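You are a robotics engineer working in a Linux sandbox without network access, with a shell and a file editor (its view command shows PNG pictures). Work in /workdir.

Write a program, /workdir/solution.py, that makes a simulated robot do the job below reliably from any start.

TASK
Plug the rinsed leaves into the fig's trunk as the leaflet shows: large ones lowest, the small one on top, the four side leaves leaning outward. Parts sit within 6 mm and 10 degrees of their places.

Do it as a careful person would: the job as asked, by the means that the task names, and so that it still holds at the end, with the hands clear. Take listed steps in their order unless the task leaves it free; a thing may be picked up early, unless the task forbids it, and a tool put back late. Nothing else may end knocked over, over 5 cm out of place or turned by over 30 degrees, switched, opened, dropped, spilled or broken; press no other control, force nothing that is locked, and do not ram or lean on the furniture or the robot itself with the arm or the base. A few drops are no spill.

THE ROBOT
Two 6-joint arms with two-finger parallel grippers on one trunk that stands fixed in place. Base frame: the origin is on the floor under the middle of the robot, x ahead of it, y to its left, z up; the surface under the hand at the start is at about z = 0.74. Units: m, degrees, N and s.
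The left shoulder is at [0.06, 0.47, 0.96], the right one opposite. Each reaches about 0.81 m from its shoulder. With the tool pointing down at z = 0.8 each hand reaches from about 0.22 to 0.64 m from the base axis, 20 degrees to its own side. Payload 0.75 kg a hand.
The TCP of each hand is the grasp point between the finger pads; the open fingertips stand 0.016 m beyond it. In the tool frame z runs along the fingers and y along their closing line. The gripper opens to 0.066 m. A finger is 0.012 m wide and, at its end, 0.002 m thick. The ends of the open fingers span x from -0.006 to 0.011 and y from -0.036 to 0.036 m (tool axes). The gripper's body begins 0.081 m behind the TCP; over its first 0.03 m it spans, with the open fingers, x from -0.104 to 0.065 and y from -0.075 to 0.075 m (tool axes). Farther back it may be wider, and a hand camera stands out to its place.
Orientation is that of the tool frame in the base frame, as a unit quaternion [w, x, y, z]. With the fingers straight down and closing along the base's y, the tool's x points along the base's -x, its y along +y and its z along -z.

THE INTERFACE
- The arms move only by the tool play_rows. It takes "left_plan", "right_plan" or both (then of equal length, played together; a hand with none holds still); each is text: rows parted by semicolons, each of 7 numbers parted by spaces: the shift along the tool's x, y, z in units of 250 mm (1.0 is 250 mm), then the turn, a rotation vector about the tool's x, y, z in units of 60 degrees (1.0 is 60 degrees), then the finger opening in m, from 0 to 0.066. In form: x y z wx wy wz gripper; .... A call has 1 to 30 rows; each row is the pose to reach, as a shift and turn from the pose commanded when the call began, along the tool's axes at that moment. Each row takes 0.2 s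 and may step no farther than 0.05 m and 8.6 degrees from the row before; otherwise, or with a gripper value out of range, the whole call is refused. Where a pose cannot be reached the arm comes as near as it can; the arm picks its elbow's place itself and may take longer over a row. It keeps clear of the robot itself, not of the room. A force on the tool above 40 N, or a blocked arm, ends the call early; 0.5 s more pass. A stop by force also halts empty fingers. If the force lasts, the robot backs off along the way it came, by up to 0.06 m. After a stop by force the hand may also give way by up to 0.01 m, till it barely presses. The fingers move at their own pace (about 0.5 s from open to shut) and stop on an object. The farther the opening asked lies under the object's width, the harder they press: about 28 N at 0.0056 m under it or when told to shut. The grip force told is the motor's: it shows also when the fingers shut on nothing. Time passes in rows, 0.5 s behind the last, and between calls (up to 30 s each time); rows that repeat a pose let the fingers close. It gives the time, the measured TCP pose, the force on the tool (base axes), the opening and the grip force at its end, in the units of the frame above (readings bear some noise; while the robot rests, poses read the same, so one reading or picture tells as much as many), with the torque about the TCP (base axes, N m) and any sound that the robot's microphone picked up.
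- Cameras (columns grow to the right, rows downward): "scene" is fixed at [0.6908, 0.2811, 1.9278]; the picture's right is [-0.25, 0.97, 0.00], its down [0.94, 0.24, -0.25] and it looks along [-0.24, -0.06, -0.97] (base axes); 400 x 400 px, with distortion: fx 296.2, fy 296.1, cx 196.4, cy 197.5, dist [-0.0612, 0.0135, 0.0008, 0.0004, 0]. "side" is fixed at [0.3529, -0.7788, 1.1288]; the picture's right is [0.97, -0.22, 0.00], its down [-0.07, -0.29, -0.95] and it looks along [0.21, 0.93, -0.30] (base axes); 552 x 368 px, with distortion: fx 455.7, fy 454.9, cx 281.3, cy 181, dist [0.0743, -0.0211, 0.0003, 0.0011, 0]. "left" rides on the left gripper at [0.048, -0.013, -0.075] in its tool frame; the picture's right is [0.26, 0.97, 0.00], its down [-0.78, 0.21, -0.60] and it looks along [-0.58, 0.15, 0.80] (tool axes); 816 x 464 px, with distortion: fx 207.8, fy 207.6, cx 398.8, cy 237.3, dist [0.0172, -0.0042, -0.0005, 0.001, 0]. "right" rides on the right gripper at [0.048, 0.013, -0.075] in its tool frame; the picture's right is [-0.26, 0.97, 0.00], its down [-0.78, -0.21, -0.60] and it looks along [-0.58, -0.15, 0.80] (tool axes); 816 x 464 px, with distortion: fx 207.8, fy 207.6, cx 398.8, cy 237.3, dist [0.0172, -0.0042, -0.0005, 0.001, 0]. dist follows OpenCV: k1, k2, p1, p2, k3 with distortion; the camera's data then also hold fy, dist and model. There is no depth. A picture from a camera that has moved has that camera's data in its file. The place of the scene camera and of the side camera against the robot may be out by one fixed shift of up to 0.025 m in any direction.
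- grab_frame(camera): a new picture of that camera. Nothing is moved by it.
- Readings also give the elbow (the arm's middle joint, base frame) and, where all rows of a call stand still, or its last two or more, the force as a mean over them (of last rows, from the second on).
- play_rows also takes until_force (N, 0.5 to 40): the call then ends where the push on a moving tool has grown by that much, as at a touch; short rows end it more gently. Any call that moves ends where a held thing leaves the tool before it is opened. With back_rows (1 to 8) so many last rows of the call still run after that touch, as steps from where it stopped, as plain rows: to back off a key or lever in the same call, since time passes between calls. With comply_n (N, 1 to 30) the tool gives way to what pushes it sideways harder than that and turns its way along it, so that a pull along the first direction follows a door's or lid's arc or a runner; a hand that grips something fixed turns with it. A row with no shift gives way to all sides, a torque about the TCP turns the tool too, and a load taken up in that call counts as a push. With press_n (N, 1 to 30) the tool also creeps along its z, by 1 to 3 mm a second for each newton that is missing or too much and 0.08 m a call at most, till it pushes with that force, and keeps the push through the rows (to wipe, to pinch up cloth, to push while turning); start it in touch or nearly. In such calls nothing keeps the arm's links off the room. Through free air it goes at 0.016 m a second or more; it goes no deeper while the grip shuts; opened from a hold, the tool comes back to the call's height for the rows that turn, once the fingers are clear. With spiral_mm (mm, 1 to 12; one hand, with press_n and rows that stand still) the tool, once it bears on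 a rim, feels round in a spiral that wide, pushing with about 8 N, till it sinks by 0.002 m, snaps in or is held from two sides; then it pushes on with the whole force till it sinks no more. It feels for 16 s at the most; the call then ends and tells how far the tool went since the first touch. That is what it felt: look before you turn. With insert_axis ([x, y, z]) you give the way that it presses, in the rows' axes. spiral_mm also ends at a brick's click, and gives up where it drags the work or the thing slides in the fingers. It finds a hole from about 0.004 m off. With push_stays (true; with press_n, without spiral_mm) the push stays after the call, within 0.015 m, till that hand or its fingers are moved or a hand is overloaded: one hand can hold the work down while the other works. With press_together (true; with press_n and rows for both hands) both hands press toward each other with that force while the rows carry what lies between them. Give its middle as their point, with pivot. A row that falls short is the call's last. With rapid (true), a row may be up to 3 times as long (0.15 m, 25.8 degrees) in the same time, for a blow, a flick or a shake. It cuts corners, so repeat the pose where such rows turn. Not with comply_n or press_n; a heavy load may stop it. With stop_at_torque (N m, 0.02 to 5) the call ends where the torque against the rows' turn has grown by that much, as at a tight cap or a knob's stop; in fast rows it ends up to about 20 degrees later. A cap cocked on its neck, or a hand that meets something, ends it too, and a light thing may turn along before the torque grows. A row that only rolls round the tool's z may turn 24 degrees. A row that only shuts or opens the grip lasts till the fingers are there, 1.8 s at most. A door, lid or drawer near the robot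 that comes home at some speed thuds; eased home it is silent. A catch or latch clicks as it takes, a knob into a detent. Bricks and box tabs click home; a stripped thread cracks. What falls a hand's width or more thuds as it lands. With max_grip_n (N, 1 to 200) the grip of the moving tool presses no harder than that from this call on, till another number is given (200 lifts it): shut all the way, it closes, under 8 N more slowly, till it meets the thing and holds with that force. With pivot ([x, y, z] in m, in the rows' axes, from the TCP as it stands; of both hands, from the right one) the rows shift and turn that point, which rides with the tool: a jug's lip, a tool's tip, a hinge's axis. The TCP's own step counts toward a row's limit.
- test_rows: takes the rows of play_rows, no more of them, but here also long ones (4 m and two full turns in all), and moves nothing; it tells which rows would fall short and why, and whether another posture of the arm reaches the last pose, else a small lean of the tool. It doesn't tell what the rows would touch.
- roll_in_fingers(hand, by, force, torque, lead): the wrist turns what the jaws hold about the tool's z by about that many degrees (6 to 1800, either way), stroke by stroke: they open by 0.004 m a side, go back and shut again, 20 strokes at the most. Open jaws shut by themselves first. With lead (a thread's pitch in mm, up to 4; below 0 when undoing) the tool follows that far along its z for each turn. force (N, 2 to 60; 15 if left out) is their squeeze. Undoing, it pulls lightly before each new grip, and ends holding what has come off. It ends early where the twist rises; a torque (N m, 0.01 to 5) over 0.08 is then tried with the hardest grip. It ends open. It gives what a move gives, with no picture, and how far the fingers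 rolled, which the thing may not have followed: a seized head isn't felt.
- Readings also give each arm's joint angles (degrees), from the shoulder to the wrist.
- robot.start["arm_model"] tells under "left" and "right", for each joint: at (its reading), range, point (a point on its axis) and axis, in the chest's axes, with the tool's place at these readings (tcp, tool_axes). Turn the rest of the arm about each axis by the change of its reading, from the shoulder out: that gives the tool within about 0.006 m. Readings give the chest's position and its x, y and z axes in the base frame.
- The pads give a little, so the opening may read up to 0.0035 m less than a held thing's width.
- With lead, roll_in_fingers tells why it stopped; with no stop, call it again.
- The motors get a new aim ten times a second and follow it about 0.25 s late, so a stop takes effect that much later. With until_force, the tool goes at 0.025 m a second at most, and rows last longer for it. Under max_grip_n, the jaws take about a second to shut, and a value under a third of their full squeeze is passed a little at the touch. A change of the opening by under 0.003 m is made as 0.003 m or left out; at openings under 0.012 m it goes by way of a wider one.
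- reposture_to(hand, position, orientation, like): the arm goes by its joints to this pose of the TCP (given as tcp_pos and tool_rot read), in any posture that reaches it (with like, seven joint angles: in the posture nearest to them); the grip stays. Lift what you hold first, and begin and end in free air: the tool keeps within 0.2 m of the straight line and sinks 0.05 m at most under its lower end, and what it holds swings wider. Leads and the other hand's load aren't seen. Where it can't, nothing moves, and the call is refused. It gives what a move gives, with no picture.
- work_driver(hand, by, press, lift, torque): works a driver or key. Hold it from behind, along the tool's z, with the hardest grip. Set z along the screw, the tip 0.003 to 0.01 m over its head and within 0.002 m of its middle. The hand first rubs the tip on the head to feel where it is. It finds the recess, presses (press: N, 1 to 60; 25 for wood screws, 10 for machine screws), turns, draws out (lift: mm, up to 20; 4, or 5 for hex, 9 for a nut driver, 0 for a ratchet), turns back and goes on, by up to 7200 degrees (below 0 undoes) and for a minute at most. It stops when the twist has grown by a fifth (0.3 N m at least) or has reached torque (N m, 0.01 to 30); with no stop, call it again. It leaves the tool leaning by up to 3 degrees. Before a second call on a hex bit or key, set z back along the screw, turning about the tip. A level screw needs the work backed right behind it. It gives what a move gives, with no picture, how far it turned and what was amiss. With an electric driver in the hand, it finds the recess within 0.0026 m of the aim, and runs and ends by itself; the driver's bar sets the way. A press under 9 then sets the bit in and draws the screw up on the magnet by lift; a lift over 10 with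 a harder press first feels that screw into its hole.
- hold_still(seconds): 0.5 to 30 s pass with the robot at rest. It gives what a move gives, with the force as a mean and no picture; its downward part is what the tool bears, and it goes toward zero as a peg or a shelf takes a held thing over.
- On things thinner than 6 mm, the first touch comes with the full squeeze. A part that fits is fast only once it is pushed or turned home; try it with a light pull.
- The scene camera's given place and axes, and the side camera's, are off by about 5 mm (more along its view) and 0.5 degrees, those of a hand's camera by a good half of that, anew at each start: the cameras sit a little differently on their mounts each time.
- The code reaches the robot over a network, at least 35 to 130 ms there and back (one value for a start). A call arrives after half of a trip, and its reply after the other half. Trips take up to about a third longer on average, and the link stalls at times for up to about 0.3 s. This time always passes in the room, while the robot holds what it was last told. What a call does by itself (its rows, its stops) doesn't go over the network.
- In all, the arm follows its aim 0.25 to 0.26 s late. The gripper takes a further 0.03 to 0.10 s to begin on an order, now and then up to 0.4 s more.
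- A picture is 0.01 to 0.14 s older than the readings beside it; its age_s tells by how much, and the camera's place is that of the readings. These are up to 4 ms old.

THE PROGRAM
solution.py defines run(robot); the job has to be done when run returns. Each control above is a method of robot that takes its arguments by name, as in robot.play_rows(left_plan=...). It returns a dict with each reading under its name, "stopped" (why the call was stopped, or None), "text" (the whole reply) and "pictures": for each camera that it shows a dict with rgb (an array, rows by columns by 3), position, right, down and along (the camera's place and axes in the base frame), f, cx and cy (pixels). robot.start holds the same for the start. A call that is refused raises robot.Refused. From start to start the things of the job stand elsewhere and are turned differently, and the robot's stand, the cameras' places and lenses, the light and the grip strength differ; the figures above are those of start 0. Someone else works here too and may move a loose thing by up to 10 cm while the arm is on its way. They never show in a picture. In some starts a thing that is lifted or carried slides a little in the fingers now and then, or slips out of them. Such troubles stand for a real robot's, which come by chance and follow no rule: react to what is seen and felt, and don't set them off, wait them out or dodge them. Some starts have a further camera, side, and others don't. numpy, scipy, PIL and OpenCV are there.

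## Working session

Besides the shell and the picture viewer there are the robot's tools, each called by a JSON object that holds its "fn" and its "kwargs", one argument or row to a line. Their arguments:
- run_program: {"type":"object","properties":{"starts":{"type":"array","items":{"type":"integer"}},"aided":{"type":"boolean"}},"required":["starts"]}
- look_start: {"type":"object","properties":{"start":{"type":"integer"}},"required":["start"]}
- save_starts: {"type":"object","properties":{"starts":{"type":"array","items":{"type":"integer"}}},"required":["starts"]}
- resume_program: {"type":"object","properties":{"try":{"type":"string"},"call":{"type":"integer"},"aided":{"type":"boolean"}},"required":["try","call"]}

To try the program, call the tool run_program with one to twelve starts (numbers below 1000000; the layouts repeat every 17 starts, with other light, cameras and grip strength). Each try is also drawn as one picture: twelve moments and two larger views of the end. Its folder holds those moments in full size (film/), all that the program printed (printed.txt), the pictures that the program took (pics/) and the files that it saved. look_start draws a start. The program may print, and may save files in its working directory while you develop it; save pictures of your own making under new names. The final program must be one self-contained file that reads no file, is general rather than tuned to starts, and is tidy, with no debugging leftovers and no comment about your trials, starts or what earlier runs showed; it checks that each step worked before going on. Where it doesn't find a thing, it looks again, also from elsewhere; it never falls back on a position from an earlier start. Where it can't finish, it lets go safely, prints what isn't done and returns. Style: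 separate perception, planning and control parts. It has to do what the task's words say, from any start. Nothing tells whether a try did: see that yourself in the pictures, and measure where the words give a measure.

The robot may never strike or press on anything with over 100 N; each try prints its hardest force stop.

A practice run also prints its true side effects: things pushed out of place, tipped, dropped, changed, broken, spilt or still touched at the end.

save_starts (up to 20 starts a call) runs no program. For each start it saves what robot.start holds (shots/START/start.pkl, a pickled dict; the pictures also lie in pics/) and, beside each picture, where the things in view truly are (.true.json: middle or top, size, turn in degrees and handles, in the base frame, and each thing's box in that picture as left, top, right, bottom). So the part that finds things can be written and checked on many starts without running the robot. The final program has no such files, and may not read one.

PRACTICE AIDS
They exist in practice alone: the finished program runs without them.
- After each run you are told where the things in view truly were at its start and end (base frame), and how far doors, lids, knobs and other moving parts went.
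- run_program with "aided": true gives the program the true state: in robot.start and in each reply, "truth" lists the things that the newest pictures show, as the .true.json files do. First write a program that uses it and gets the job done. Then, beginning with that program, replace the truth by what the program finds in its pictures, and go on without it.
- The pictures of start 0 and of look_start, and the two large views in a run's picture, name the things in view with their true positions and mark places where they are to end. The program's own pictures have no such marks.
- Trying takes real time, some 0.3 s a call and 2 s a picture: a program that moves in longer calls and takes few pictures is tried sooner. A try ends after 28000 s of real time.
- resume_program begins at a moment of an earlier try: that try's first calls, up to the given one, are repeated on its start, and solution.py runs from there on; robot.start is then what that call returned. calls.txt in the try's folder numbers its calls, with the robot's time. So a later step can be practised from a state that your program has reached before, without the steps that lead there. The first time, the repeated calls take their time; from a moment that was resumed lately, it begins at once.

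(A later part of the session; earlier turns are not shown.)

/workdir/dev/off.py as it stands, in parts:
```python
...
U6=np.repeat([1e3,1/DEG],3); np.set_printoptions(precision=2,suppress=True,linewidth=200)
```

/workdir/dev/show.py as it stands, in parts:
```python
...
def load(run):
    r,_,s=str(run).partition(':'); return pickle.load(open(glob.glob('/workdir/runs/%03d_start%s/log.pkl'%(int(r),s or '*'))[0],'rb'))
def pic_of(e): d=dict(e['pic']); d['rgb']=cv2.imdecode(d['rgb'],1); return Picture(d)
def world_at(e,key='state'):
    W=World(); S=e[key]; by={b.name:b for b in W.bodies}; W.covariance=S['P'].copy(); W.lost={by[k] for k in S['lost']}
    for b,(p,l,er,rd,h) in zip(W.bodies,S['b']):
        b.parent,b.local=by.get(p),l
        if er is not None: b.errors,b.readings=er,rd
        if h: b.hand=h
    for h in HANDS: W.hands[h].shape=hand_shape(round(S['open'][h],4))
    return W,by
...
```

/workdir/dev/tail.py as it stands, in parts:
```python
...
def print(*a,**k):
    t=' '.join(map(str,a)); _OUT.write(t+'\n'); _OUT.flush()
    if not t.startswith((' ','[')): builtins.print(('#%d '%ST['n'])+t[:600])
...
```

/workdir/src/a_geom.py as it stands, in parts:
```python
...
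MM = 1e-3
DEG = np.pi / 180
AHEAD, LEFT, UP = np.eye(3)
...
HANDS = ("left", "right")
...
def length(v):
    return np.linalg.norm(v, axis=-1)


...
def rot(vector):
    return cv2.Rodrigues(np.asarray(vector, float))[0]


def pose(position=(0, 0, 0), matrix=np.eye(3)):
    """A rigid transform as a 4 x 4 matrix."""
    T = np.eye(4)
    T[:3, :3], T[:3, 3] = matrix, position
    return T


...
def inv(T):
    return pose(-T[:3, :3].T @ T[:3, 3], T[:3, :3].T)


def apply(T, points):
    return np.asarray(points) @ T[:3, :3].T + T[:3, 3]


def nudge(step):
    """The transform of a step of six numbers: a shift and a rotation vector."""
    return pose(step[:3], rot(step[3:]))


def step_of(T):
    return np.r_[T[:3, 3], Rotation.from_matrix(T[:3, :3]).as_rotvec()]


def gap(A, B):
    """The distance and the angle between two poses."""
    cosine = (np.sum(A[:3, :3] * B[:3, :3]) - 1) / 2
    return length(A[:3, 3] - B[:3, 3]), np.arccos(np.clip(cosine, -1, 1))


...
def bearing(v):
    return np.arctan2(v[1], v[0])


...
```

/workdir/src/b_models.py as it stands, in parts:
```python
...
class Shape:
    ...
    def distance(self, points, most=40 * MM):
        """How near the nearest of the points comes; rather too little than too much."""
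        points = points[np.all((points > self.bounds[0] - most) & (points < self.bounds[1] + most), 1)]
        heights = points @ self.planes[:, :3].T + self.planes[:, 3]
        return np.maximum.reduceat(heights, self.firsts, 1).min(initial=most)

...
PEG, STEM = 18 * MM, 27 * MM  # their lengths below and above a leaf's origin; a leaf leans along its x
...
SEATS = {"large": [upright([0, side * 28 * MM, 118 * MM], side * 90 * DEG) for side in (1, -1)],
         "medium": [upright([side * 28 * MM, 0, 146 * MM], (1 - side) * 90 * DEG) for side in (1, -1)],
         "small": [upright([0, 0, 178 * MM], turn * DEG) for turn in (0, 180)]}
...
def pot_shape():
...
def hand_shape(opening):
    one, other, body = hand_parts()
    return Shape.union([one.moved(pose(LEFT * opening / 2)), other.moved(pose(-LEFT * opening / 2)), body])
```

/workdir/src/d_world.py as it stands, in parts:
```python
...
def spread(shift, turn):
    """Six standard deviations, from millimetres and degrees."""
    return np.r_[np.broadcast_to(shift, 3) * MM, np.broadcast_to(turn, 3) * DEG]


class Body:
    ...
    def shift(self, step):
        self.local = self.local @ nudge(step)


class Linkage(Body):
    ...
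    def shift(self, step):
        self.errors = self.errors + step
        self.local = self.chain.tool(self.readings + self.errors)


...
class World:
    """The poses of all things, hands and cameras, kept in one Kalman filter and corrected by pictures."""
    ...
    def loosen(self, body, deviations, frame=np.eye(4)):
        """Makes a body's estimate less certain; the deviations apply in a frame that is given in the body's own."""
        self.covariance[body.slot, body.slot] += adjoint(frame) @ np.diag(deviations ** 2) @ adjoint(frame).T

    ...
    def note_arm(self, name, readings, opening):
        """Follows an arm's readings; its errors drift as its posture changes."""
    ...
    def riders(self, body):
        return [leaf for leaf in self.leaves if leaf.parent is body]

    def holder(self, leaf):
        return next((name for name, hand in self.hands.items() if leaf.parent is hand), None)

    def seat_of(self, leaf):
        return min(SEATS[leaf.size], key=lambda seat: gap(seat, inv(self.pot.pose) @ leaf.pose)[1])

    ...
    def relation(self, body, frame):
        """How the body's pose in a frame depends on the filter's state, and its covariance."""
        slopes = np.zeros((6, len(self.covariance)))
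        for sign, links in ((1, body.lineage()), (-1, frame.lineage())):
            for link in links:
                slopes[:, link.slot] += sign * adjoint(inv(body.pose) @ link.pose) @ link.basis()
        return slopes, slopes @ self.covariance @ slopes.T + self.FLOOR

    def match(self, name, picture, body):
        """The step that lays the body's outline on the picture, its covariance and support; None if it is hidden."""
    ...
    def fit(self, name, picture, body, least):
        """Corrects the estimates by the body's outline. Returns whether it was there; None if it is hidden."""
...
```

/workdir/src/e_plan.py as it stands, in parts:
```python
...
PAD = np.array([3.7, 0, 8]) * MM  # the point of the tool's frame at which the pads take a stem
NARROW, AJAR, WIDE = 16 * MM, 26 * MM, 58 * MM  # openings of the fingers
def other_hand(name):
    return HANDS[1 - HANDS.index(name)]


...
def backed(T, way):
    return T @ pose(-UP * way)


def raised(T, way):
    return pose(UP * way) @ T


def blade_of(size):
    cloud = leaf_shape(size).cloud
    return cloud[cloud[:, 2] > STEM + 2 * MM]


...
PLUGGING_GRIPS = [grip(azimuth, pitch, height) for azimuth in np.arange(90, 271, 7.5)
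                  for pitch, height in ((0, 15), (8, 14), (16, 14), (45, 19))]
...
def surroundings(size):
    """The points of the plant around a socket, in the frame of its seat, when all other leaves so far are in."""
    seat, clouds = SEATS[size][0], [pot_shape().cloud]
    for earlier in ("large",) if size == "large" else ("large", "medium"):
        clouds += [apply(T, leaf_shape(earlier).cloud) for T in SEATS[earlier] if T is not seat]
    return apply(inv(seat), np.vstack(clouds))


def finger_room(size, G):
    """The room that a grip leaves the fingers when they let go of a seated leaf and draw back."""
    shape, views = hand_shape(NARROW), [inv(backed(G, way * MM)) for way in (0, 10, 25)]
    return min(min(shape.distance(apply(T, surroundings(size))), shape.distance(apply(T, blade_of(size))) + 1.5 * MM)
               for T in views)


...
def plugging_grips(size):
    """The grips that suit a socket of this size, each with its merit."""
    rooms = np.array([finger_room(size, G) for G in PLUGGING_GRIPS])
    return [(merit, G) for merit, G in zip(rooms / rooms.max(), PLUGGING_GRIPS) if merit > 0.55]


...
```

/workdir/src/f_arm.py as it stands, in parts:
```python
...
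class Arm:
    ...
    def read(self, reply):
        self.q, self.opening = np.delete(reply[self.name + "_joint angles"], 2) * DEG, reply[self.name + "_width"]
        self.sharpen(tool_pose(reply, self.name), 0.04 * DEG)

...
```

View /workdir/tmp/a.png

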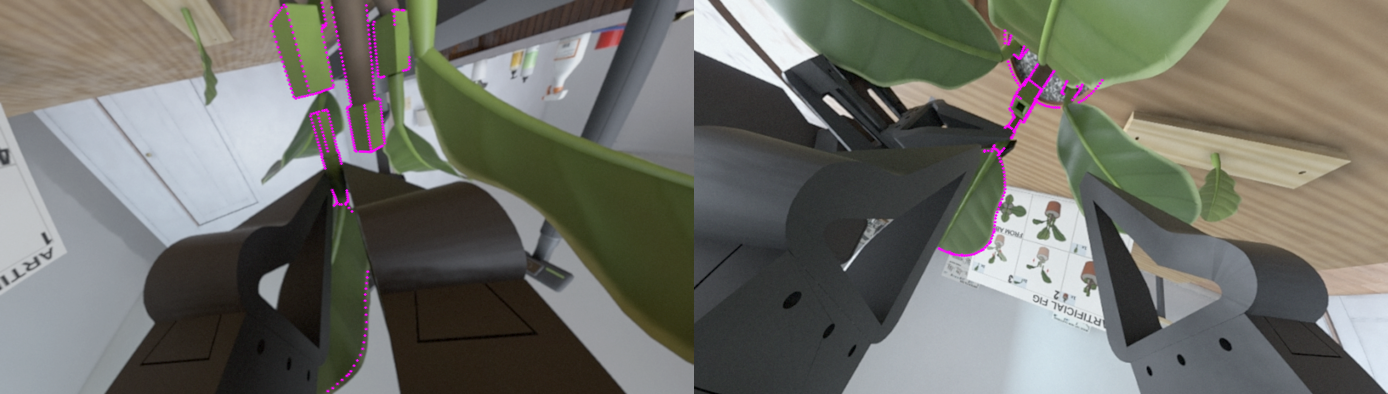

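```bash
cd /workdir; cat > tmp/g1.py <<'EOF'
exec(open('/workdir/dev/show.py').read().split("if __name__")[0])
shape=hand_shape(NARROW)
for size in SEATS:
    seat=SEATS[size][0]; pc=apply(inv(seat),pot_shape().cloud); S=surroundings(size)[len(pc):]
    good={id(G):m for m,G in plugging_grips(size)}
    for G in PLUGGING_GRIPS:
        if id(G) not in good or bearing(G[:3,2])<-1e-6: continue
        views=[inv(backed(G,w*MM)) for w in (0,10,25)]; v2=[inv(backed(raised(G,32*MM),w*MM)) for w in (0,30,70)]
        f=lambda c,V=views:min(shape.distance(apply(T,c)) for T in V)*1e3
        print(size,'az %.0f pitch %.0f merit %.2f pot %.1f others %.1f (up %.1f) blade %.1f'%(bearing(G[:3,2])/DEG,-np.arcsin(G[2,2])/DEG,good[id(G)],f(pc),f(S),f(S,v2),f(blade_of(size))))
EOF
python3 tmp/g1.py; cat > tmp/g2.py <<'EOF'
exec(open('/workdir/dev/show.py').read().split("if __name__")[0])
import re
for d in sorted(glob.glob('/workdir/runs/%03d_start*'%int(sys.argv[1]))):
    s=d.split('start')[-1]; L={e['n']:e for e in load(sys.argv[1]+':'+s)['log']}; T=open(d+'/trace.txt').read()
    for m in re.finditer(r'\] enter (medium .*?)\n\s+#(\d+).*?\n\[',T,re.S):
        W,by=world_at(L[int(m[2])],'after'); l=by[m[1]]; G=inv(l.local); seat=W.seat_of(l); H=W.pot.pose@seat@G
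        o=[x for x in W.riders(W.pot) if x.size=='large']
        print(s,m[1][:1]+m[1].split()[-2][0],'az %.0f pitch %.0f roll %.0f'%(bearing(G[:3,2])/DEG,-np.arcsin(G[2,2])/DEG,np.arcsin(G[2,1])/DEG),np.round(apply(G,PAD)*1e3,1),'room %.1f'%(finger_room(l.size,G)*1e3),'nominal %.1f'%min(1e3*hand_shape(.007).distance(apply(inv(H)@W.pot.pose@W.seat_of(x),x.shape.cloud)) for x in o),'actual %.1f'%min(1e3*hand_shape(.007).distance(apply(inv(H)@x.pose,x.shape.cloud)) for x in o),'settles',sum(map(int,re.findall(r' x(\d) ',m[0]))), np.round([step_of(inv(W.seat_of(x))@x.local)[3:]/DEG for x in o]).ravel())
EOF
python3 tmp/g2.py 24
```

```text
large az 105 pitch -0 merit 0.61 pot 4.2 others 38.9 (up 38.9) blade 7.4
large az 112 pitch -0 merit 0.97 pot 6.7 others 39.6 (up 39.6) blade 7.3
large az 112 pitch 8 merit 0.98 pot 6.7 others 39.5 (up 40.0) blade 7.3
large az 112 pitch 16 merit 0.95 pot 6.5 others 39.2 (up 40.0) blade 5.8
large az 120 pitch -0 merit 0.96 pot 6.6 others 39.3 (up 39.3) blade 7.5
large az 120 pitch 8 merit 0.98 pot 6.7 others 39.2 (up 40.0) blade 7.1
large az 120 pitch 16 merit 0.94 pot 6.5 others 38.7 (up 40.0) blade 6.5
large az 128 pitch -0 merit 0.99 pot 6.8 others 38.1 (up 38.2) blade 6.2
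large az 128 pitch 8 merit 0.98 pot 6.8 others 38.0 (up 39.9) blade 6.4
large az 128 pitch 16 merit 0.94 pot 6.4 others 37.3 (up 40.0) blade 5.7
large az 135 pitch -0 merit 1.00 pot 6.9 others 36.0 (up 36.1) blade 6.0
large az 135 pitch 8 merit 0.97 pot 6.8 others 35.8 (up 37.6) blade 5.2
large az 135 pitch 16 merit 0.78 pot 6.4 others 35.0 (up 38.6) blade 3.9
large az 142 pitch -0 merit 0.99 pot 6.8 others 33.4 (up 33.4) blade 5.8
large az 142 pitch 8 merit 0.98 pot 6.8 others 33.0 (up 37.1) blade 5.2
large az 142 pitch 16 merit 0.68 pot 6.4 others 31.9 (up 37.7) blade 3.2
large az 150 pitch -0 merit 0.96 pot 6.6 others 36.7 (up 36.9) blade 6.0
medium az 135 pitch -0 merit 0.82 pot 6.9 others 5.6 (up -4.8) blade 6.9
medium az 135 pitch 8 merit 0.73 pot 6.8 others 5.0 (up -5.4) blade 5.7
medium az 142 pitch -0 merit 0.99 pot 6.8 others 10.8 (up 5.0) blade 7.0
medium az 142 pitch 8 merit 0.99 pot 6.8 others 8.6 (up 4.8) blade 6.1
medium az 150 pitch -0 merit 0.96 pot 6.6 others 15.4 (up 15.4) blade 7.1
medium az 150 pitch 8 merit 0.98 pot 6.7 others 11.9 (up 14.8) blade 6.5
medium az 150 pitch 16 merit 0.85 pot 6.5 others 8.5 (up 14.8) blade 4.3
medium az 158 pitch -0 merit 0.97 pot 6.7 others 19.5 (up 19.5) blade 7.3
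medium az 158 pitch 8 merit 0.98 pot 6.7 others 19.1 (up 20.9) blade 6.8
medium az 158 pitch 16 merit 0.94 pot 6.5 others 18.3 (up 22.4) blade 4.9
medium az 165 pitch -0 merit 0.99 pot 6.8 others 20.9 (up 22.4) blade 7.4
medium az 165 pitch 8 merit 0.99 pot 6.8 others 21.4 (up 24.1) blade 7.0
medium az 165 pitch 16 merit 0.94 pot 6.4 others 21.8 (up 25.7) blade 5.6
medium az 172 pitch -0 merit 0.96 pot 6.6 others 20.4 (up 24.6) blade 7.4
medium az 172 pitch 8 merit 0.98 pot 6.7 others 22.3 (up 26.2) blade 7.2
medium az 172 pitch 16 merit 0.94 pot 6.5 others 23.3 (up 27.3) blade 5.8
medium az 180 pitch -0 merit 0.97 pot 6.6 others 21.3 (up 26.1) blade 7.7
medium az 180 pitch 8 merit 0.98 pot 6.7 others 22.1 (up 27.8) blade 7.5
medium az 180 pitch 16 merit 0.95 pot 6.5 others 23.0 (up 27.9) blade 6.0
small az 98 pitch 45 merit 0.83 pot 7.5 others 4.1 (up 24.5) blade 1.9
small az 105 pitch 45 merit 1.00 pot 7.4 others 5.4 (up 21.6) blade 2.6
small az 112 pitch 45 merit 0.98 pot 7.5 others 4.0 (up 17.2) blade 3.0
17 ml az -163 pitch 0 roll 1 [ 0.1  0.3 15. ] room 6.9 nominal 23.5 actual 24.0 settles 2 [ 1.  3.  2.  0.  4. -1.]
17 ms az 135 pitch 8 roll -0 [ 0.2 -0.1 14.5] room 4.7 nominal 4.7 actual 1.0 settles 68 [ 1.  3.  2.  0.  4. -1.]
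18 ml az -142 pitch 11 roll -1 [-1.1 -0.7 14.4] room 3.3 nominal 3.3 actual 1.2 settles 5 [ 0.  3.  0. -0.  3.  1.]
18 ms az -164 pitch -0 roll 0 [ 1.1  0.2 14.2] room 6.3 nominal 23.9 actual 24.3 settles 5 [ 0.  3.  0. -0.  3.  1.]
19 ml az -136 pitch 0 roll -0 [-0.5 -0.2 14. ] room 6.0 nominal 9.9 actual 10.1 settles 7 [ 1.  3.  0. -0.  2.  1.]
19 ms az -165 pitch 4 roll 1 [ 1.2  0.2 15.4] room 7.9 nominal 25.5 actual 26.0 settles 2 [ 1.  3.  0. -0.  3.  1.]
20 ml az -162 pitch -1 roll 0 [-0.5 -0.1 15.8] room 7.2 nominal 22.8 actual 23.1 settles 2 [0. 3. 1. 1. 3. 1.]
20 ms az 143 pitch 7 roll -0 [ 0.2 -0.4 13.5] room 6.2 nominal 10.4 actual 6.5 settles 1 [0. 3. 1. 1. 3. 1.]
21 ml az -165 pitch 1 roll 0 [ 0.2  0.4 14.7] room 6.7 nominal 23.2 actual 23.3 settles 6 [-1.  2.  0.  1.  2.  0.]
21 ms az 135 pitch 1 roll -0 [ 0.4 -1.1 15.3] room 6.0 nominal 9.8 actual 10.5 settles 11 [-1.  2.  0.  1.  2.  0.]
22 ml az -164 pitch 1 roll 0 [ 2.1  0.6 14.2] room 6.6 nominal 25.2 actual 25.1 settles 1 [-1.  3.  0. -0.  3.  1.]
22 ms az 134 pitch -1 roll -0 [ 0.3 -0.5 14.6] room 5.1 nominal 9.0 actual 8.7 settles 7 [-1.  3.  0. -0.  3.  1.]
23 ml az -143 pitch 7 roll -0 [ 0.8  1.1 14.4] room 7.2 nominal 9.0 actual 7.7 settles 2 [1. 0. 1. 0. 2. 2.]
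23 ms az -165 pitch 0 roll 0 [-4.  -1.5 15.2] room 6.4 nominal 19.3 actual 20.0 settles 2 [1. 0. 1. 0. 2. 2.]
24 ml az -161 pitch -1 roll 0 [-1.5  0.1 14.1] room 5.6 nominal 22.4 actual 23.0 settles 2 [ 1.  3.  0. -1.  3.  2.]
24 ms az 141 pitch 1 roll 0 [ 0.4 -0.4 15.9] room 7.6 nominal 13.8 actual 10.6 settles 7 [ 1.  3.  0. -1.  3.  1.]
25 ml az -164 pitch -0 roll -0 [ 1.3  0.6 15.1] room 7.1 nominal 24.2 actual 24.5 settles 4 [ 0.  2.  1. -1.  2. -1.]
25 ms az 143 pitch 0 roll 1 [ 0.8 -0.4 13.7] room 5.9 nominal 14.8 actual 12.2 settles 4 [ 0.  2.  1. -1.  2. -1.]
26 ml az -164 pitch -1 roll 0 [-1.2  0.1 17. ] room 7.5 nominal 21.6 actual 22.6 settles 2 [ 1.  2. -0. -1.  4. -0.]
26 ms az 142 pitch 8 roll -0 [ 0.   0.  13.9] room 6.6 nominal 8.9 actual 2.7 settles 7 [ 1.  2. -0. -1.  4. -0.]
27 ml az -165 pitch 0 roll -1 [-0.2 -0.2 14.3] room 6.1 nominal 22.4 actual 22.9 settles 3 [-1.  2. -0. -2.  2. -1.]
27 ms az 141 pitch 6 roll -1 [-0.  -0.8 14. ] room 6.6 nominal 10.8 actual 6.6 settles 37 [-1.  2. -0. -2.  2. -1.]
28 ml az -164 pitch -0 roll 0 [ 0.8  0.3 13.8] room 5.8 nominal 23.5 actual 23.4 settles 1 [-1.  3.  1.  1.  3.  1.]
28 ms az 144 pitch -0 roll -0 [ 0.2 -0.4 14.8] room 6.7 nominal 15.1 actual 14.5 settles 1 [-1.  3.  1.  1.  3.  1.]
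```

```bash
cd /workdir; cat > tmp/s1.py <<'EOF'
exec(open('/workdir/dev/show.py').read().split("if __name__")[0])
import re
run=sys.argv[1]
for d in sorted(glob.glob('/workdir/runs/%03d_start*'%int(run))):
    s=d.split('start')[-1]; L=load(run+':'+s)['log']; names=[b.name for b in World().bodies]; spans={}
    out=[]
    for e in L:
        if 'after' not in e: continue
        W,by=world_at(e,'after')
        for l in W.leaves:
            h=W.holder(l); key=spans.get(l.name)
            if h and (not key or key[0]!=h): spans[l.name]=key=[h,[]]; out.append((l,key))
            if h: key[1].append((e['n'],l.local.copy(),-W.hands[h].pose[2,:3],e['after']['open'][h]))
            else: spans[l.name]=None
    for l,(h,seq) in out:
        if len(seq)<4: continue
        a,b=seq[1],seq[-3]; st=step_of(pose(-PAD)@b[1]@inv(a[1])@pose(PAD))*U6; G=inv(a[1])
        if abs(st[4])>5 or length(st[:3])>4: print(s,l.name[:6],h,a[0],b[0],'pitch %.0f h %.0f'%(-np.arcsin(G[2,2])/DEG,apply(G,PAD)[2]*1e3),np.round(st,1),'g',np.round(a[2],1),np.round(b[2],1),'open',a[3],b[3])
EOF
python3 tmp/s1.py 24;  python3 tmp/s1.py 22
```

```text
18 large  right 30 38 pitch -88 h -12 [ 1.2 -0.4  0.9 -0.7  6.2 -0.1] g [ 1.   0.2 -0.2] [-0.3 -0.9  0.1] open 0.0041 0.0041
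24 large  left 88 98 pitch -89 h -10 [ 2.3 -0.8 -5.  -2.2 -2.1 -5.3] g [0.9 0.4 0.1] [-0.8  0.5  0.4] open 0.0072 0.007
24 large  right 102 120 pitch 1 h 16 [ 4.3 -0.1  1.3 -0.1  1.2  2.5] g [-0.4  0.2  0.9] [ 1.   0.1 -0. ] open 0.0068 0.007
24 medium right 174 196 pitch 25 h 13 [ 3.6 -1.1  5.3 20.  45.  -0.9] g [ 0.2 -0.8  0.5] [-0.6  0.2  0.8] open 0.0072 0.007
25 large  left 40 50 pitch -0 h 17 [ 4.1 -0.1  2.9 -2.  -3.4  2. ] g [-0.   0.9  0.5] [1. 0. 0.] open 0.007 0.007
25 medium left 158 168 pitch -89 h -12 [ 0.7 -0.6  0.4 -0.5  7.4 -1.3] g [-0.2  1.   0.2] [-0.3 -1.  -0. ] open 0.0042 0.0042
26 small  left 216 226 pitch 44 h 19 [ 2.8  0.1  3.1 -0.8  1.  -1.7] g [-0.3  0.9  0.4] [ 0.7 -0.   0.7] open 0.007 0.007
5 large  left 40 94 pitch -0 h 14 [ 4.9  0.2 -0.9 -5.3 17.   0.3] g [-0.4  0.5  0.8] [ 1.  -0.  -0.3] open 0.0069 0.0071
7 large  left 45 51 pitch -1 h 14 [ 7.6  0.4  0.  -3.4  4.8  3.8] g [-0.6  0.7  0.4] [ 1.   0.1 -0.1] open 0.0073 0.0067
7 large  right 90 110 pitch -0 h 12 [ 7.1 -0.2  0.9 -8.2  1.7  0.9] g [-0.7 -0.4  0.6] [ 1.  0. -0.] open 0.007 0.007
```

```bash
cd /workdir; nproc; cat > tmp/slip.py <<'EOF'
"""Injects slips into logged states; checks whether two rounds of looks find the leaf again."""
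import os; os.environ['OMP_NUM_THREADS']=os.environ['OPENBLAS_NUM_THREADS']='1'
exec(open('/workdir/dev/show.py').read().split("if __name__")[0])
cv2.setNumThreads(1)
if len(sys.argv)>1: exec(open(sys.argv[1]).read())
import multiprocessing as mp
def job(s):
    L=load('24:%d'%s)['log']; rng=np.random.default_rng(s); res=[]
    for k in range(1,len(L)-3):
        es=L[k:k+4]
        if [e['name'] for e in es[:2]]!=[e['name'] for e in es[2:]] or es[0]['name']==es[1]['name'] or not all(e['fits'] for e in es): continue
        ln=[f[0] for f in es[0]['fits'] if 'leaf' in f[0]]
        if not ln or not all(any(f[0]==ln[0] and f[1] and f[2][1]>.75 for f in e['fits']) for e in es): continue
        if any(f[0]==ln[0] and 'hand' not in f[0] for f in L[k-1]['fits']) and len(L[k-1]['fits'])>1 and L[k-1]['name']==es[1]['name']: continue
        W,by=world_at(es[0]); leaf=by[ln[0]]; h=W.holder(leaf)
        W2,by2=world_at(es[3],'after')
        if not h or W2.holder(by2[ln[0]])!=h: continue
        true=by2[ln[0]].local; d=rng.uniform(0,2*np.pi); r=rng.uniform(2,8); a=rng.uniform(-1,1)*rng.choice([10,25,45])
        leaf.local=pose(PAD)@nudge(np.r_[r*np.cos(d),0,r*np.sin(d),0,a,0]/U6)@pose(-PAD)@leaf.local@nudge(np.r_[0,0,0,0,0,rng.normal()*3]/U6)
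        t=time.time(); errs=[]
        for j,e in enumerate(es):
            n=e['name']; W.note_arm(n,e['q'][n],e['state']['open'][n]); p=pic_of(e)
            if j:
                for b in (W.hands[n],*W.riders(W.hands[n])): W.loosen(b,spread(.2,.15))
            for f in e['fits']: W.fit(n,p,by[f[0]],.5 if j<2 else .4)
            if j%2: errs.append((length(apply(leaf.local,-UP*PEG)-apply(true,-UP*PEG))*1e3,gap(leaf.local,true)[1]/DEG))
        res.append((s,es[0]['n'],'pot' in [f[0] for f in es[0]['fits']],r,a,*errs[0],*errs[1],time.time()-t))
    return res
R=np.array(sum(mp.Pool(8).map(job,range(17,29)),[]),float); ok=lambda c:(R[:,c]<2.5)&(R[:,c+1]<7)
print(len(R),'cases; ok after 1 round %.2f, after 2 %.2f; time %.1f'%(ok(5).mean(),ok(7).mean(),R[:,-1].mean()))
for lo,hi in ((0,10),(10,25),(25,45)):
    for pot in (0,1): m=(abs(R[:,4])>=lo)&(abs(R[:,4])<hi)&(R[:,2]==pot); print(' turn',lo,hi,'pot',pot,m.sum(),'%.2f %.2f'%(ok(5)[m].mean(),ok(7)[m].mean()))
if os.environ.get('V'): print(R[~ok(7)].round(1))
EOF
time python3 tmp/slip.py
```

```text
2
87 cases; ok after 1 round 0.54, after 2 0.69; time 3.5
 turn 0 10 pot 0 20 0.45 0.65
 turn 0 10 pot 1 27 0.85 0.89
 turn 10 25 pot 0 20 0.35 0.55
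 turn 10 25 pot 1 9 0.56 0.89
 turn 25 45 pot 0 8 0.38 0.38
 turn 25 45 pot 1 3 0.00 0.33
real	1m2.176s
user	1m56.266s
sys	0m3.894s
```

```bash
cd /workdir; cat > tmp/p1.py <<'EOF'
E=lambda k,d:float(os.environ.get(k,d))
def doubt(self,name,body,pivot=0):
    if self.holder(body):
        body.local=pose(PAD,rot(LEFT*pivot*DEG))@pose(-PAD)@body.local
        self.loosen(body,spread([E('SL',4),.4,E('SL',4)],[1.5,E('PV',12),1.5]),inv(body.local)@pose(PAD)); self.loosen(body,spread(0,[0,0,E('RL',4)]))
    elif body in self.leaves: self.loosen(body, spread([0.5, 0.5, 5], 4) if body.parent is self.pot else spread(4, 10))
    elif not body.parent: self.loosen(body, spread([6, 6, 0.3], [0.3, 0.3, 4]))
    if name in HANDS: self.loosen(self.hands[name], spread(2, 1))
def fit(self,name,picture,body,least):
    if not (match:=self.match(name,picture,body)): return None
    held=self.holder(body); state=chosen=(self.covariance,body.local); bar=max(match[2]+(E('MG',.05) if held else .12),.6)
    for pivot in ((0,25,-25) if held and E('MS',1) else (0,)):
        if bar>(E('TR',.95) if pivot==0 else .9): break
        self.covariance,body.local=state[0].copy(),state[1]
        self.doubt(name,body,pivot); wider=self.match(name,picture,body)
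        if wider and wider[2]>bar: match,chosen,bar=wider,(self.covariance,body.local),wider[2]+.02
    self.covariance,body.local=chosen
    step,posterior,support=match
    slopes,prior=self.relation(body,self.cameras[name])
    if support<least or step@np.linalg.solve(prior,step)>40: return False
    gain=self.covariance@slopes.T@np.linalg.inv(prior)
    self.covariance=self.covariance-gain@(prior-posterior)@gain.T
    self.covariance=(self.covariance+self.covariance.T)/2
    for other in self.bodies: other.shift(gain[other.slot]@step)
    return True
World.doubt,World.fit=doubt,fit
EOF
MS=0 python3 tmp/slip.py tmp/p1.py; V=1 python3 tmp/slip.py tmp/p1.py
```

```text
87 cases; ok after 1 round 0.79, after 2 0.92; time 3.4
 turn 0 10 pot 0 20 0.65 0.85
 turn 0 10 pot 1 27 0.93 0.96
 turn 10 25 pot 0 20 0.80 1.00
 turn 10 25 pot 1 9 1.00 1.00
 turn 25 45 pot 0 8 0.38 0.62
 turn 25 45 pot 1 3 1.00 1.00
87 cases; ok after 1 round 0.78, after 2 0.89; time 3.6
 turn 0 10 pot 0 20 0.60 0.70
 turn 0 10 pot 1 27 0.89 0.96
 turn 10 25 pot 0 20 0.80 0.90
 turn 10 25 pot 1 9 1.00 1.00
 turn 25 45 pot 0 8 0.62 0.88
 turn 25 45 pot 1 3 0.67 1.00
[[ 17.  110.    0.    3.5   2.1   3.1   1.6   3.    1.6   4.2]
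 [ 19.  150.    0.    4.2  13.2   4.8   3.6   3.1   3.5   2.9]
 [ 20.   17.    0.    4.8  -7.6   3.7   0.7   3.5   1.2   4. ]
 [ 20.   58.    0.    5.8 -20.7   8.3   4.9   6.5   3.2   4.1]
 [ 20.  220.    1.    7.5  -8.3   4.2   2.6   3.7   2.8   6.1]
 [ 21.   61.    0.    3.2   8.6   3.1   4.4   4.4   5.3   4.8]
 [ 21.  149.    0.    4.   -1.2  20.2  31.8   3.1   1.9   3.6]
 [ 25.  105.    0.    6.6   8.3   3.8   4.    3.6   1.3   3.5]
 [ 26.   68.    0.    5.   -3.2   5.5   2.3   4.2   1.7   2.9]
 [ 28.   70.    0.    4.   28.6   2.9   1.6   3.1   1.7   1.7]]
```

```bash
cd /workdir; python3 - <<'EOF'
s=open('tmp/slip.py').read()
s=s.replace("        t=time.time(); errs=[]\n","        t=time.time(); errs=[]; last=es[3]\n        if os.environ.get('OWN') and es[0]['name']!=h: es=[es[1],es[0],es[3],es[2]]\n")
s=s.replace("        res.append(","        ref=(lambda W,b:inv(W.pot.pose if 'pot' in [f[0] for f in es[0]['fits']] else W.hands[other_hand(h)].pose)@b.pose); A,B=ref(W,leaf),ref(W2,by2[ln[0]]); rel=(length(apply(A,-UP*PEG*.7)-apply(B,-UP*PEG*.7))*1e3,gap(A,B)[1]/DEG)\n        res.append(").replace("*errs[1],time","*errs[1],*rel,time")
s=s.replace("print(len(R)","print('relative ok %.2f'%ok(9).mean(),len(R)").replace("R[~ok(7)]","R[~ok(9)]")
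open('tmp/slip.py','w').write(s)
EOF
MS=0 V=1 python3 tmp/slip.py tmp/p1.py | grep -v turn;  OWN=1 MS=0 V=1 python3 tmp/slip.py tmp/p1.py| grep -v turn; OWN=1 V=1 python3 tmp/slip.py tmp/p1.py| grep -v turn; OWN=1 MS=0 PV=18 V=1 python3 tmp/slip.py tmp/p1.py| grep -v turn
```

```text
relative ok 0.84 87 cases; ok after 1 round 0.79, after 2 0.92; time 3.4
[[ 17.  241.    0.    4.1   7.2   2.2   2.1   1.3   1.9   4.    2.2   3.5]
 [ 18.  105.    0.    2.2  21.4   1.6   2.4   1.7   2.4   2.7   0.4   3.7]
 [ 20.   17.    0.    4.8  -7.6   3.7   0.7   3.5   1.2   6.9   2.5   3.7]
 [ 20.  220.    1.    7.5  -8.3   3.5   1.7   4.    2.7   5.3   1.6   5.2]
 [ 23.   17.    0.    5.8 -18.6   3.6   2.9   1.3   1.    7.4   1.5   3.9]
 [ 24.  132.    0.    7.2 -20.7   1.    0.8   0.8   0.5   3.9   0.2   4. ]
 [ 24.  235.    0.    5.6 -41.3   4.6   5.8   4.7   4.2   7.    2.7   3.8]
 [ 25.   17.    0.    2.  -14.2   1.3   4.2   1.4   0.5   4.2   1.2   3.5]
 [ 25.   60.    0.    7.9  14.3   4.3   4.3   2.2   2.7   2.9   1.4   3.2]
 [ 26.  197.    0.    5.8   8.8   0.9   0.4   1.1   0.6   2.7   0.6   1.2]
 [ 27.  154.    0.    7.8 -43.8  16.7  43.8   6.5   1.6   6.2   1.8   1.4]
 [ 28.   16.    0.    7.3  23.9   2.3   4.1   2.5   3.8   3.8   0.7   3.3]
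 [ 28.   70.    0.    4.   28.6  20.1  30.8   2.5   5.6   6.8   4.6   2. ]
 [ 28.  152.    0.    2.5  11.7   0.7   1.6   0.7   0.8   3.5   1.1   1.1]]
relative ok 0.84 87 cases; ok after 1 round 0.78, after 2 0.92; time 3.4
[[ 17.  241.    0.    4.1   7.2   2.2   2.1   1.3   1.9   4.    2.2   3.8]
 [ 18.  105.    0.    2.2  21.4   1.6   2.4   1.7   2.4   2.7   0.4   3.5]
 [ 20.   17.    0.    4.8  -7.6   3.7   0.7   3.5   1.2   6.9   2.5   3.8]
 [ 20.  220.    1.    7.5  -8.3   3.5   1.7   4.    2.7   5.3   1.6   5.3]
 [ 23.   17.    0.    5.8 -18.6   3.6   2.9   1.3   1.    7.4   1.5   3.5]
 [ 24.  132.    0.    7.2 -20.7   1.    0.8   0.8   0.5   3.9   0.2   3.9]
 [ 24.  235.    0.    5.6 -41.3   4.6   5.8   4.7   4.2   7.    2.7   3.7]
 [ 25.   17.    0.    2.  -14.2   1.3   4.2   1.4   0.5   4.2   1.2   3.6]
 [ 25.   60.    0.    7.9  14.3   4.3   4.3   2.2   2.7   2.9   1.4   3.2]
 [ 26.  197.    0.    5.8   8.8   0.9   0.4   1.1   0.6   2.7   0.6   1.1]
 [ 27.  154.    0.    7.8 -43.8  16.7  43.8   6.5   1.6   6.2   1.8   1.2]
 [ 28.   16.    0.    7.3  23.9   2.4   3.9   2.5   3.8   3.9   0.8   3.4]
 [ 28.   70.    0.    4.   28.6   9.9  14.4   3.1   1.1   5.2   1.    1.9]
 [ 28.  152.    0.    2.5  11.7   0.7   0.5   0.7   0.8   3.5   1.    1.4]]
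relative ok 0.80 87 cases; ok after 1 round 0.78, after 2 0.89; time 3.7
[[ 17.  110.    0.    3.5   2.1   3.1   1.6   3.    1.6   3.1   1.2   4.5]
 [ 17.  154.    0.    3.1 -16.8   5.2   2.    2.2   0.9   2.9   1.1   3.6]
 [ 20.   17.    0.    4.8  -7.6   3.7   0.7   3.5   1.2   6.9   2.5   3.8]
 [ 20.   58.    0.    5.8 -20.7   8.3   4.9   6.5   3.2   5.5   2.9   4.1]
 [ 20.  220.    1.    7.5  -8.3   4.2   2.6   3.7   2.8   5.    1.8   6.1]
 [ 21.   61.    0.    3.2   8.6   3.1   4.4   4.4   5.3   3.1   0.8   4.9]
 [ 21.  149.    0.    4.   -1.2  20.2  31.8   3.1   1.9   6.3   3.    3.9]
 [ 23.   17.    0.    5.8 -18.6   1.8   0.7   2.2   1.1   5.2   2.7   4.8]
 [ 24.  132.    0.    7.2 -20.7   0.6   0.5   0.2   0.2   3.3   0.6   4. ]
 [ 24.  235.    0.    5.6 -41.3   2.2   1.6   2.2   2.1   3.1   2.2   4.4]
 [ 25.   17.    0.    2.  -14.2   0.8   0.6   1.4   0.8   4.4   1.3   3.7]
 [ 25.   60.    0.    7.9  14.3   4.1   1.6   2.    2.2   2.6   1.2   4.3]
 [ 25.  105.    0.    6.6   8.3   3.8   4.    3.6   1.3   3.9   1.    3.4]
 [ 26.   68.    0.    5.   -3.2   5.5   2.3   4.2   1.7   3.7   1.3   3.2]
 [ 28.   70.    0.    4.   28.6   2.9   1.6   3.1   1.7   5.4   1.5   2. ]
 [ 28.  111.    0.    4.1 -29.    1.2   2.2   1.    1.8   5.1   1.7   1.8]
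 [ 28.  152.    0.    2.5  11.7   0.8   1.6   0.8   1.4   3.6   1.2   1.4]]
relative ok 0.78 87 cases; ok after 1 round 0.77, after 2 0.85; time 3.4
[[ 17.   18.    0.    3.    5.2   0.4   1.3   0.1   0.2   2.7   0.7   3.4]
 [ 17.  110.    0.    3.5   2.1   3.1   1.8   3.1   1.7   3.3   1.3   3.6]
 [ 17.  154.    0.    3.1 -16.8   5.5   2.1   4.4   1.6   4.5   1.2   2.9]
 [ 17.  241.    0.    4.1   7.2   3.3   2.2   1.8   1.7   4.2   1.8   3.7]
 [ 20.   17.    0.    4.8  -7.6   1.2   1.    1.3   0.9   6.    1.2   3.5]
 [ 20.   58.    0.    5.8 -20.7   7.5   5.5   5.3   3.4   4.7   3.2   4. ]
 [ 20.  220.    1.    7.5  -8.3   4.2   2.8   4.5   3.7   5.4   2.6   5.2]
 [ 21.  109.    0.    6.2 -25.    6.4   2.5   0.4   1.2   3.1   1.    3.5]
 [ 22.  104.    0.    5.6 -22.5   3.3   2.7   2.6   2.6   3.    2.    3.9]
 [ 24.  132.    0.    7.2 -20.7   0.6   0.5   0.1   0.2   3.    0.4   3.9]
 [ 24.  235.    0.    5.6 -41.3   0.3   0.5   1.9   2.8   6.3   1.4   3.9]
 [ 25.   17.    0.    2.  -14.2   1.5   0.7   1.5   0.4   4.1   1.2   3.5]
 [ 25.  199.    0.    4.5  -6.2   0.9   1.7   4.1   1.4   3.7   1.    2.4]
 [ 26.   68.    0.    5.   -3.2   5.7   2.4   4.6   1.9   4.    1.3   3.2]
 [ 26.  197.    0.    5.8   8.8   0.9   0.4   1.1   0.6   2.5   0.6   1.1]
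 [ 27.  154.    0.    7.8 -43.8  16.4  42.7  16.3  41.7  15.5  44.6   1.5]
 [ 28.   16.    0.    7.3  23.9   1.8   3.5   2.2   3.5   3.3   0.6   3.3]
 [ 28.   70.    0.    4.   28.6   9.5  13.7   2.6   1.6   2.8   1.3   1.8]
 [ 28.  152.    0.    2.5  11.7   4.3   3.9   3.4   2.1   5.6   2.3   1.3]]
```

```bash
cd /workdir; for a in "24:17 110 119" "24:21 61 68" "24:20 216 229"; do echo $a; python3 dev/replay.py $a | grep leaf | sed 's/ leaf[ o]*//; s/  */ /g'; done; python3 dev/show.py 24:17 111,114 2.2 105; cp tmp/a.png tmp/b1.png;  python3 dev/show.py 24:21 62,64 2.2 105; cp tmp/a.png tmp/b2.png; python3 dev/show.py 24:20 220,222 2.2 105; python3 -c "
import cv2,numpy as np
I=[cv2.imread('tmp/'+f) for f in ('b1.png','b2.png','a.png')]; w=462
cv2.imwrite('tmp/a.png',np.hstack([np.vstack([i[:,:w],i[:,w:2*w]]) for i in I]))"
```

```text
24:17 110 119
110 left mediumTrue was 0.98 now 0.98 az -4 pitch 25 [-1.4 -0.3 12.8]
111 right mediumTrue was 0.86 now 0.89 az -2 pitch 23 [ 0.2 -0.3 11.6]
112 left mediumTrue was 0.95 now 0.90 az -3 pitch 24 [ 1. -0.2 12.6]
113 right mediumTrue was 0.85 now 0.89 az -2 pitch 24 [-0.3 -0. 10.2]
114 left mediumTrue was 0.85 now 0.97 az -4 pitch 25 [-2.1 -0.3 12.8]
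115 right mediumTrue was 0.81 now 0.85 az -4 pitch 21 [ 0. -0.3 11.4]
116 left mediumTrue was 0.86 now 0.87 az -3 pitch 25 [-1.7 -0.3 12.8]
117 right mediumTrue was 0.81 now 0.91 az -3 pitch 22 [ 1. -0.3 11.8]
118 left mediumTrue was 0.78 now 0.88 az -3 pitch 25 [-1.5 -0.3 12.8]
119 right mediumTrue was 0.82 now 0.87 az -2 pitch 22 [ 1.5 -0.3 13. ]
24:21 61 68
61 right largeTrue was 0.89 now 0.85 az 1 pitch 25 [-1.1 0.5 14.4]
62 left largeTrue was 0.90 now 0.93 az 1 pitch 25 [-0.9 0.5 14.3]
63 right largeTrue was 0.84 now 0.90 az 5 pitch 26 [-0.1 0.4 14.1]
64 left largeTrue was 0.93 now 0.92 az 1 pitch 26 [-0.1 0.4 14. ]
65 right largeTrue was 0.85 now 0.94 az 1 pitch 26 [-0.8 0.5 14. ]
66 left largeTrue was 0.94 now 0.92 az 1 pitch 25 [-0.7 0.5 14. ]
67 right largeTrue was 0.88 now 0.95 az 5 pitch 25 [-1. 0.5 13. ]
68 left largeTrue was 0.93 now 0.89 az 2 pitch 25 [-1. 0.6 13. ]
24:20 216 229
217 left smallTrue was 0.73 now 0.72 az 112 pitch 44 [ 0.3 -0.6 19.9]
219 left smallTrue was 0.77 now 0.74 az 111 pitch 44 [ 0.3 -0.7 19.9]
220 left smallTrue was 0.80 now 0.82 az 112 pitch 44 [ 0.3 -0.7 20. ]
221 right smallTrue was 0.86 now 0.82 az 114 pitch 39 [-0.5 0.8 21. ]
222 left smallTrue was 0.77 now 0.80 az 114 pitch 40 [ 0.8 -1.6 19. ]
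223 right smallTrue was 0.82 now 0.92 az 114 pitch 39 [-0.2 0.4 19.5]
224 left smallTrue was 0.79 now 0.83 az 113 pitch 39 [ 1. -1.9 19. ]
225 right smallTrue was 0.86 now 0.84 az 113 pitch 39 [ 1.2 -2.2 19.2]
226 left smallTrue was 0.79 now 0.80 az 113 pitch 39 [ 0.7 -1.3 18.7]
227 right smallTrue was 0.83 now 0.87 az 114 pitch 38 [ 0.2 -0.3 20.9]
228 left smallTrue was 0.81 now 0.85 az 113 pitch 43 [ 0.9 -1.6 20.3]
229 right smallTrue was 0.76 now 0.76 az 113 pitch 43 [ 0.9 -1.6 20.3]
```

View /workdir/tmp/a.png

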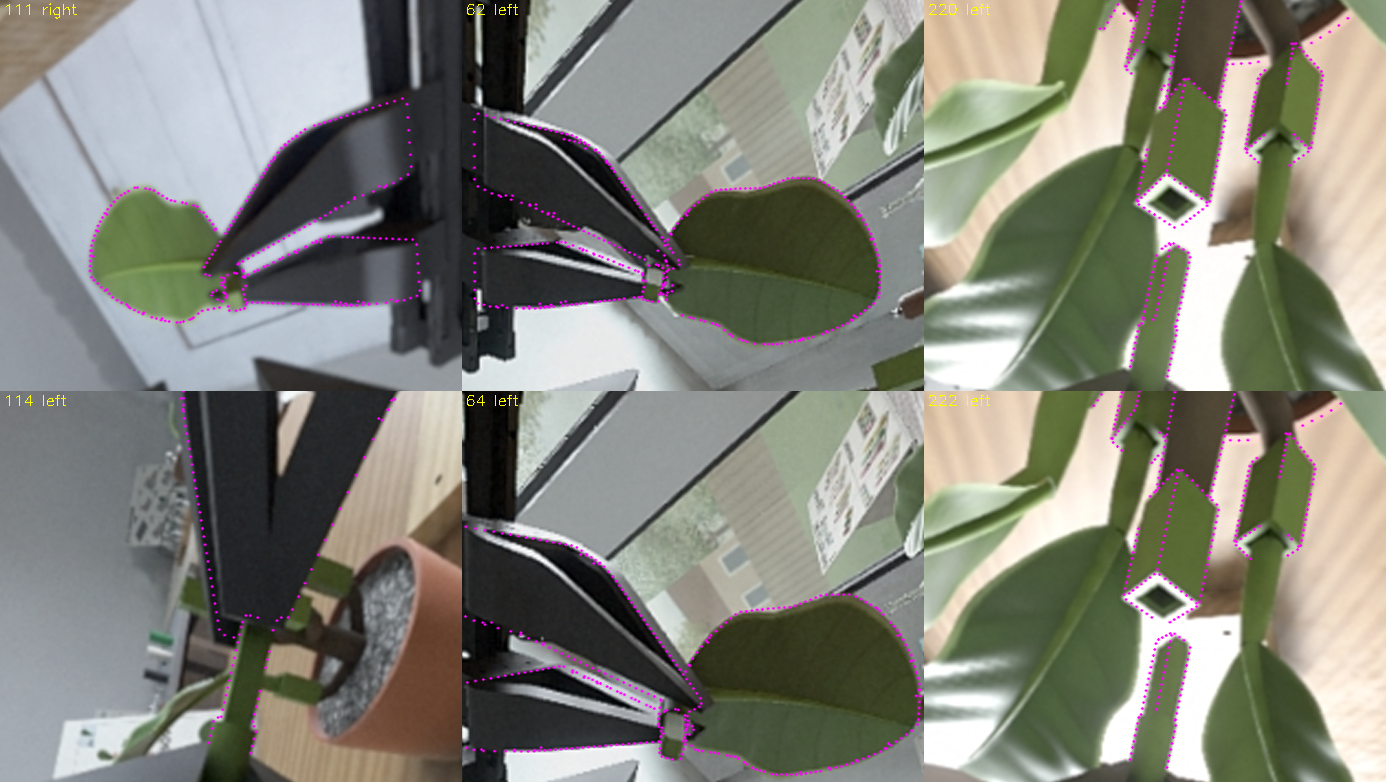

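```bash
cd /workdir; sed -i 's/((0, 0.05), (28, 0.15), (-28, 0.15)) if self.holder(body) else ((0, 0.12),)/((0, 0.1), (28, 0.15), (-28, 0.15)) if self.holder(body) else ((0, 0.12),)/' src/d_world.py; sed -i 's/(.05,.15,.15)/(.1,.15,.15)/' dev/tail.py;  V=1 python3 tmp/slip.py 2>&1| grep -v turn; ZERO=1 V=1 python3 tmp/slip.py 2>&1 | grep -v 'turn\|ret'
```

```text
relative ok 0.84 87 cases; ok after 1 round 0.80, after 2 0.90; time 3.6
[[ 17.  110.    0.    3.5   2.1   3.2   1.7   3.3   1.7   3.4   1.2   3.6]
 [ 17.  154.    0.    3.1 -16.8   5.7   2.2   4.5   1.9   4.1   1.5   3.9]
 [ 17.  241.    0.    4.1   7.2   2.4   1.9   1.4   1.5   4.1   1.9   3.6]
 [ 20.   17.    0.    4.8  -7.6   3.7   0.7   3.5   1.2   6.9   2.5   3.9]
 [ 20.  106.    0.    6.8   6.3   1.9   1.    1.9   0.9   2.9   0.7   3.6]
 [ 20.  220.    1.    7.5  -8.3   4.7   1.7   4.5   1.8   5.4   0.9   5.1]
 [ 22.  147.    0.    7.5  -5.5   9.4   5.7   7.8   3.9   6.4   2.8   3.8]
 [ 24.  132.    0.    7.2 -20.7   0.3   0.4   0.3   0.4   2.6   0.1   3.7]
 [ 25.   17.    0.    2.  -14.2   2.8   0.6   1.8   0.2   5.3   1.2   3.5]
 [ 25.   60.    0.    7.9  14.3   5.7   4.2   2.3   2.8   3.2   1.5   4. ]
 [ 26.  197.    0.    5.8   8.8   1.1   0.5   1.3   0.8   2.7   0.6   1.3]
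 [ 28.   16.    0.    7.3  23.9   2.6   4.2   2.6   3.9   3.9   0.8   3.3]
 [ 28.   70.    0.    4.   28.6  20.1  30.8   3.1   3.1   4.7   2.7   2.3]
 [ 28.  152.    0.    2.5  11.7   5.3   7.1   1.2   1.9   3.6   1.3   1.4]]
/workdir/tmp/slip.py:35: RuntimeWarning: Mean of empty slice.
numpy/_core/_methods.py:144: RuntimeWarning: invalid value encountered in scalar divide
relative ok 0.89 87 cases; ok after 1 round 0.95, after 2 0.95; time 3.5
[[ 17.  110.    0.    0.    0.    3.5   2.7   3.3   2.    3.5   0.8   3.3]
 [ 20.   17.    0.    0.    0.    0.1   0.3   0.3   0.3   4.7   0.6   3.5]
 [ 20.  220.    1.    0.    0.    5.9   2.8   6.2   4.4   5.8   3.4   5.7]
 [ 21.   61.    0.    0.    0.    0.3   3.5   8.2   6.   11.    1.8   4.6]
 [ 21.  149.    0.    0.    0.    2.5   3.3   2.8   2.7   2.6   1.7   3.2]
 [ 22.   18.    0.    0.    0.    0.5   4.    0.5   3.3   2.9   3.    3.5]
 [ 23.   17.    0.    0.    0.    0.4   2.3   0.2   0.5   6.7   1.    3.7]
 [ 25.   17.    0.    0.    0.    0.1   0.4   0.1   0.3   3.9   0.8   3.4]
 [ 28.   70.    0.    0.    0.    0.1   1.3   0.2   0.3   2.7   1.2   1.4]
 [ 28.  152.    0.    0.    0.    0.6   4.6   0.6   2.3   3.6   1.3   1.4]]
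```

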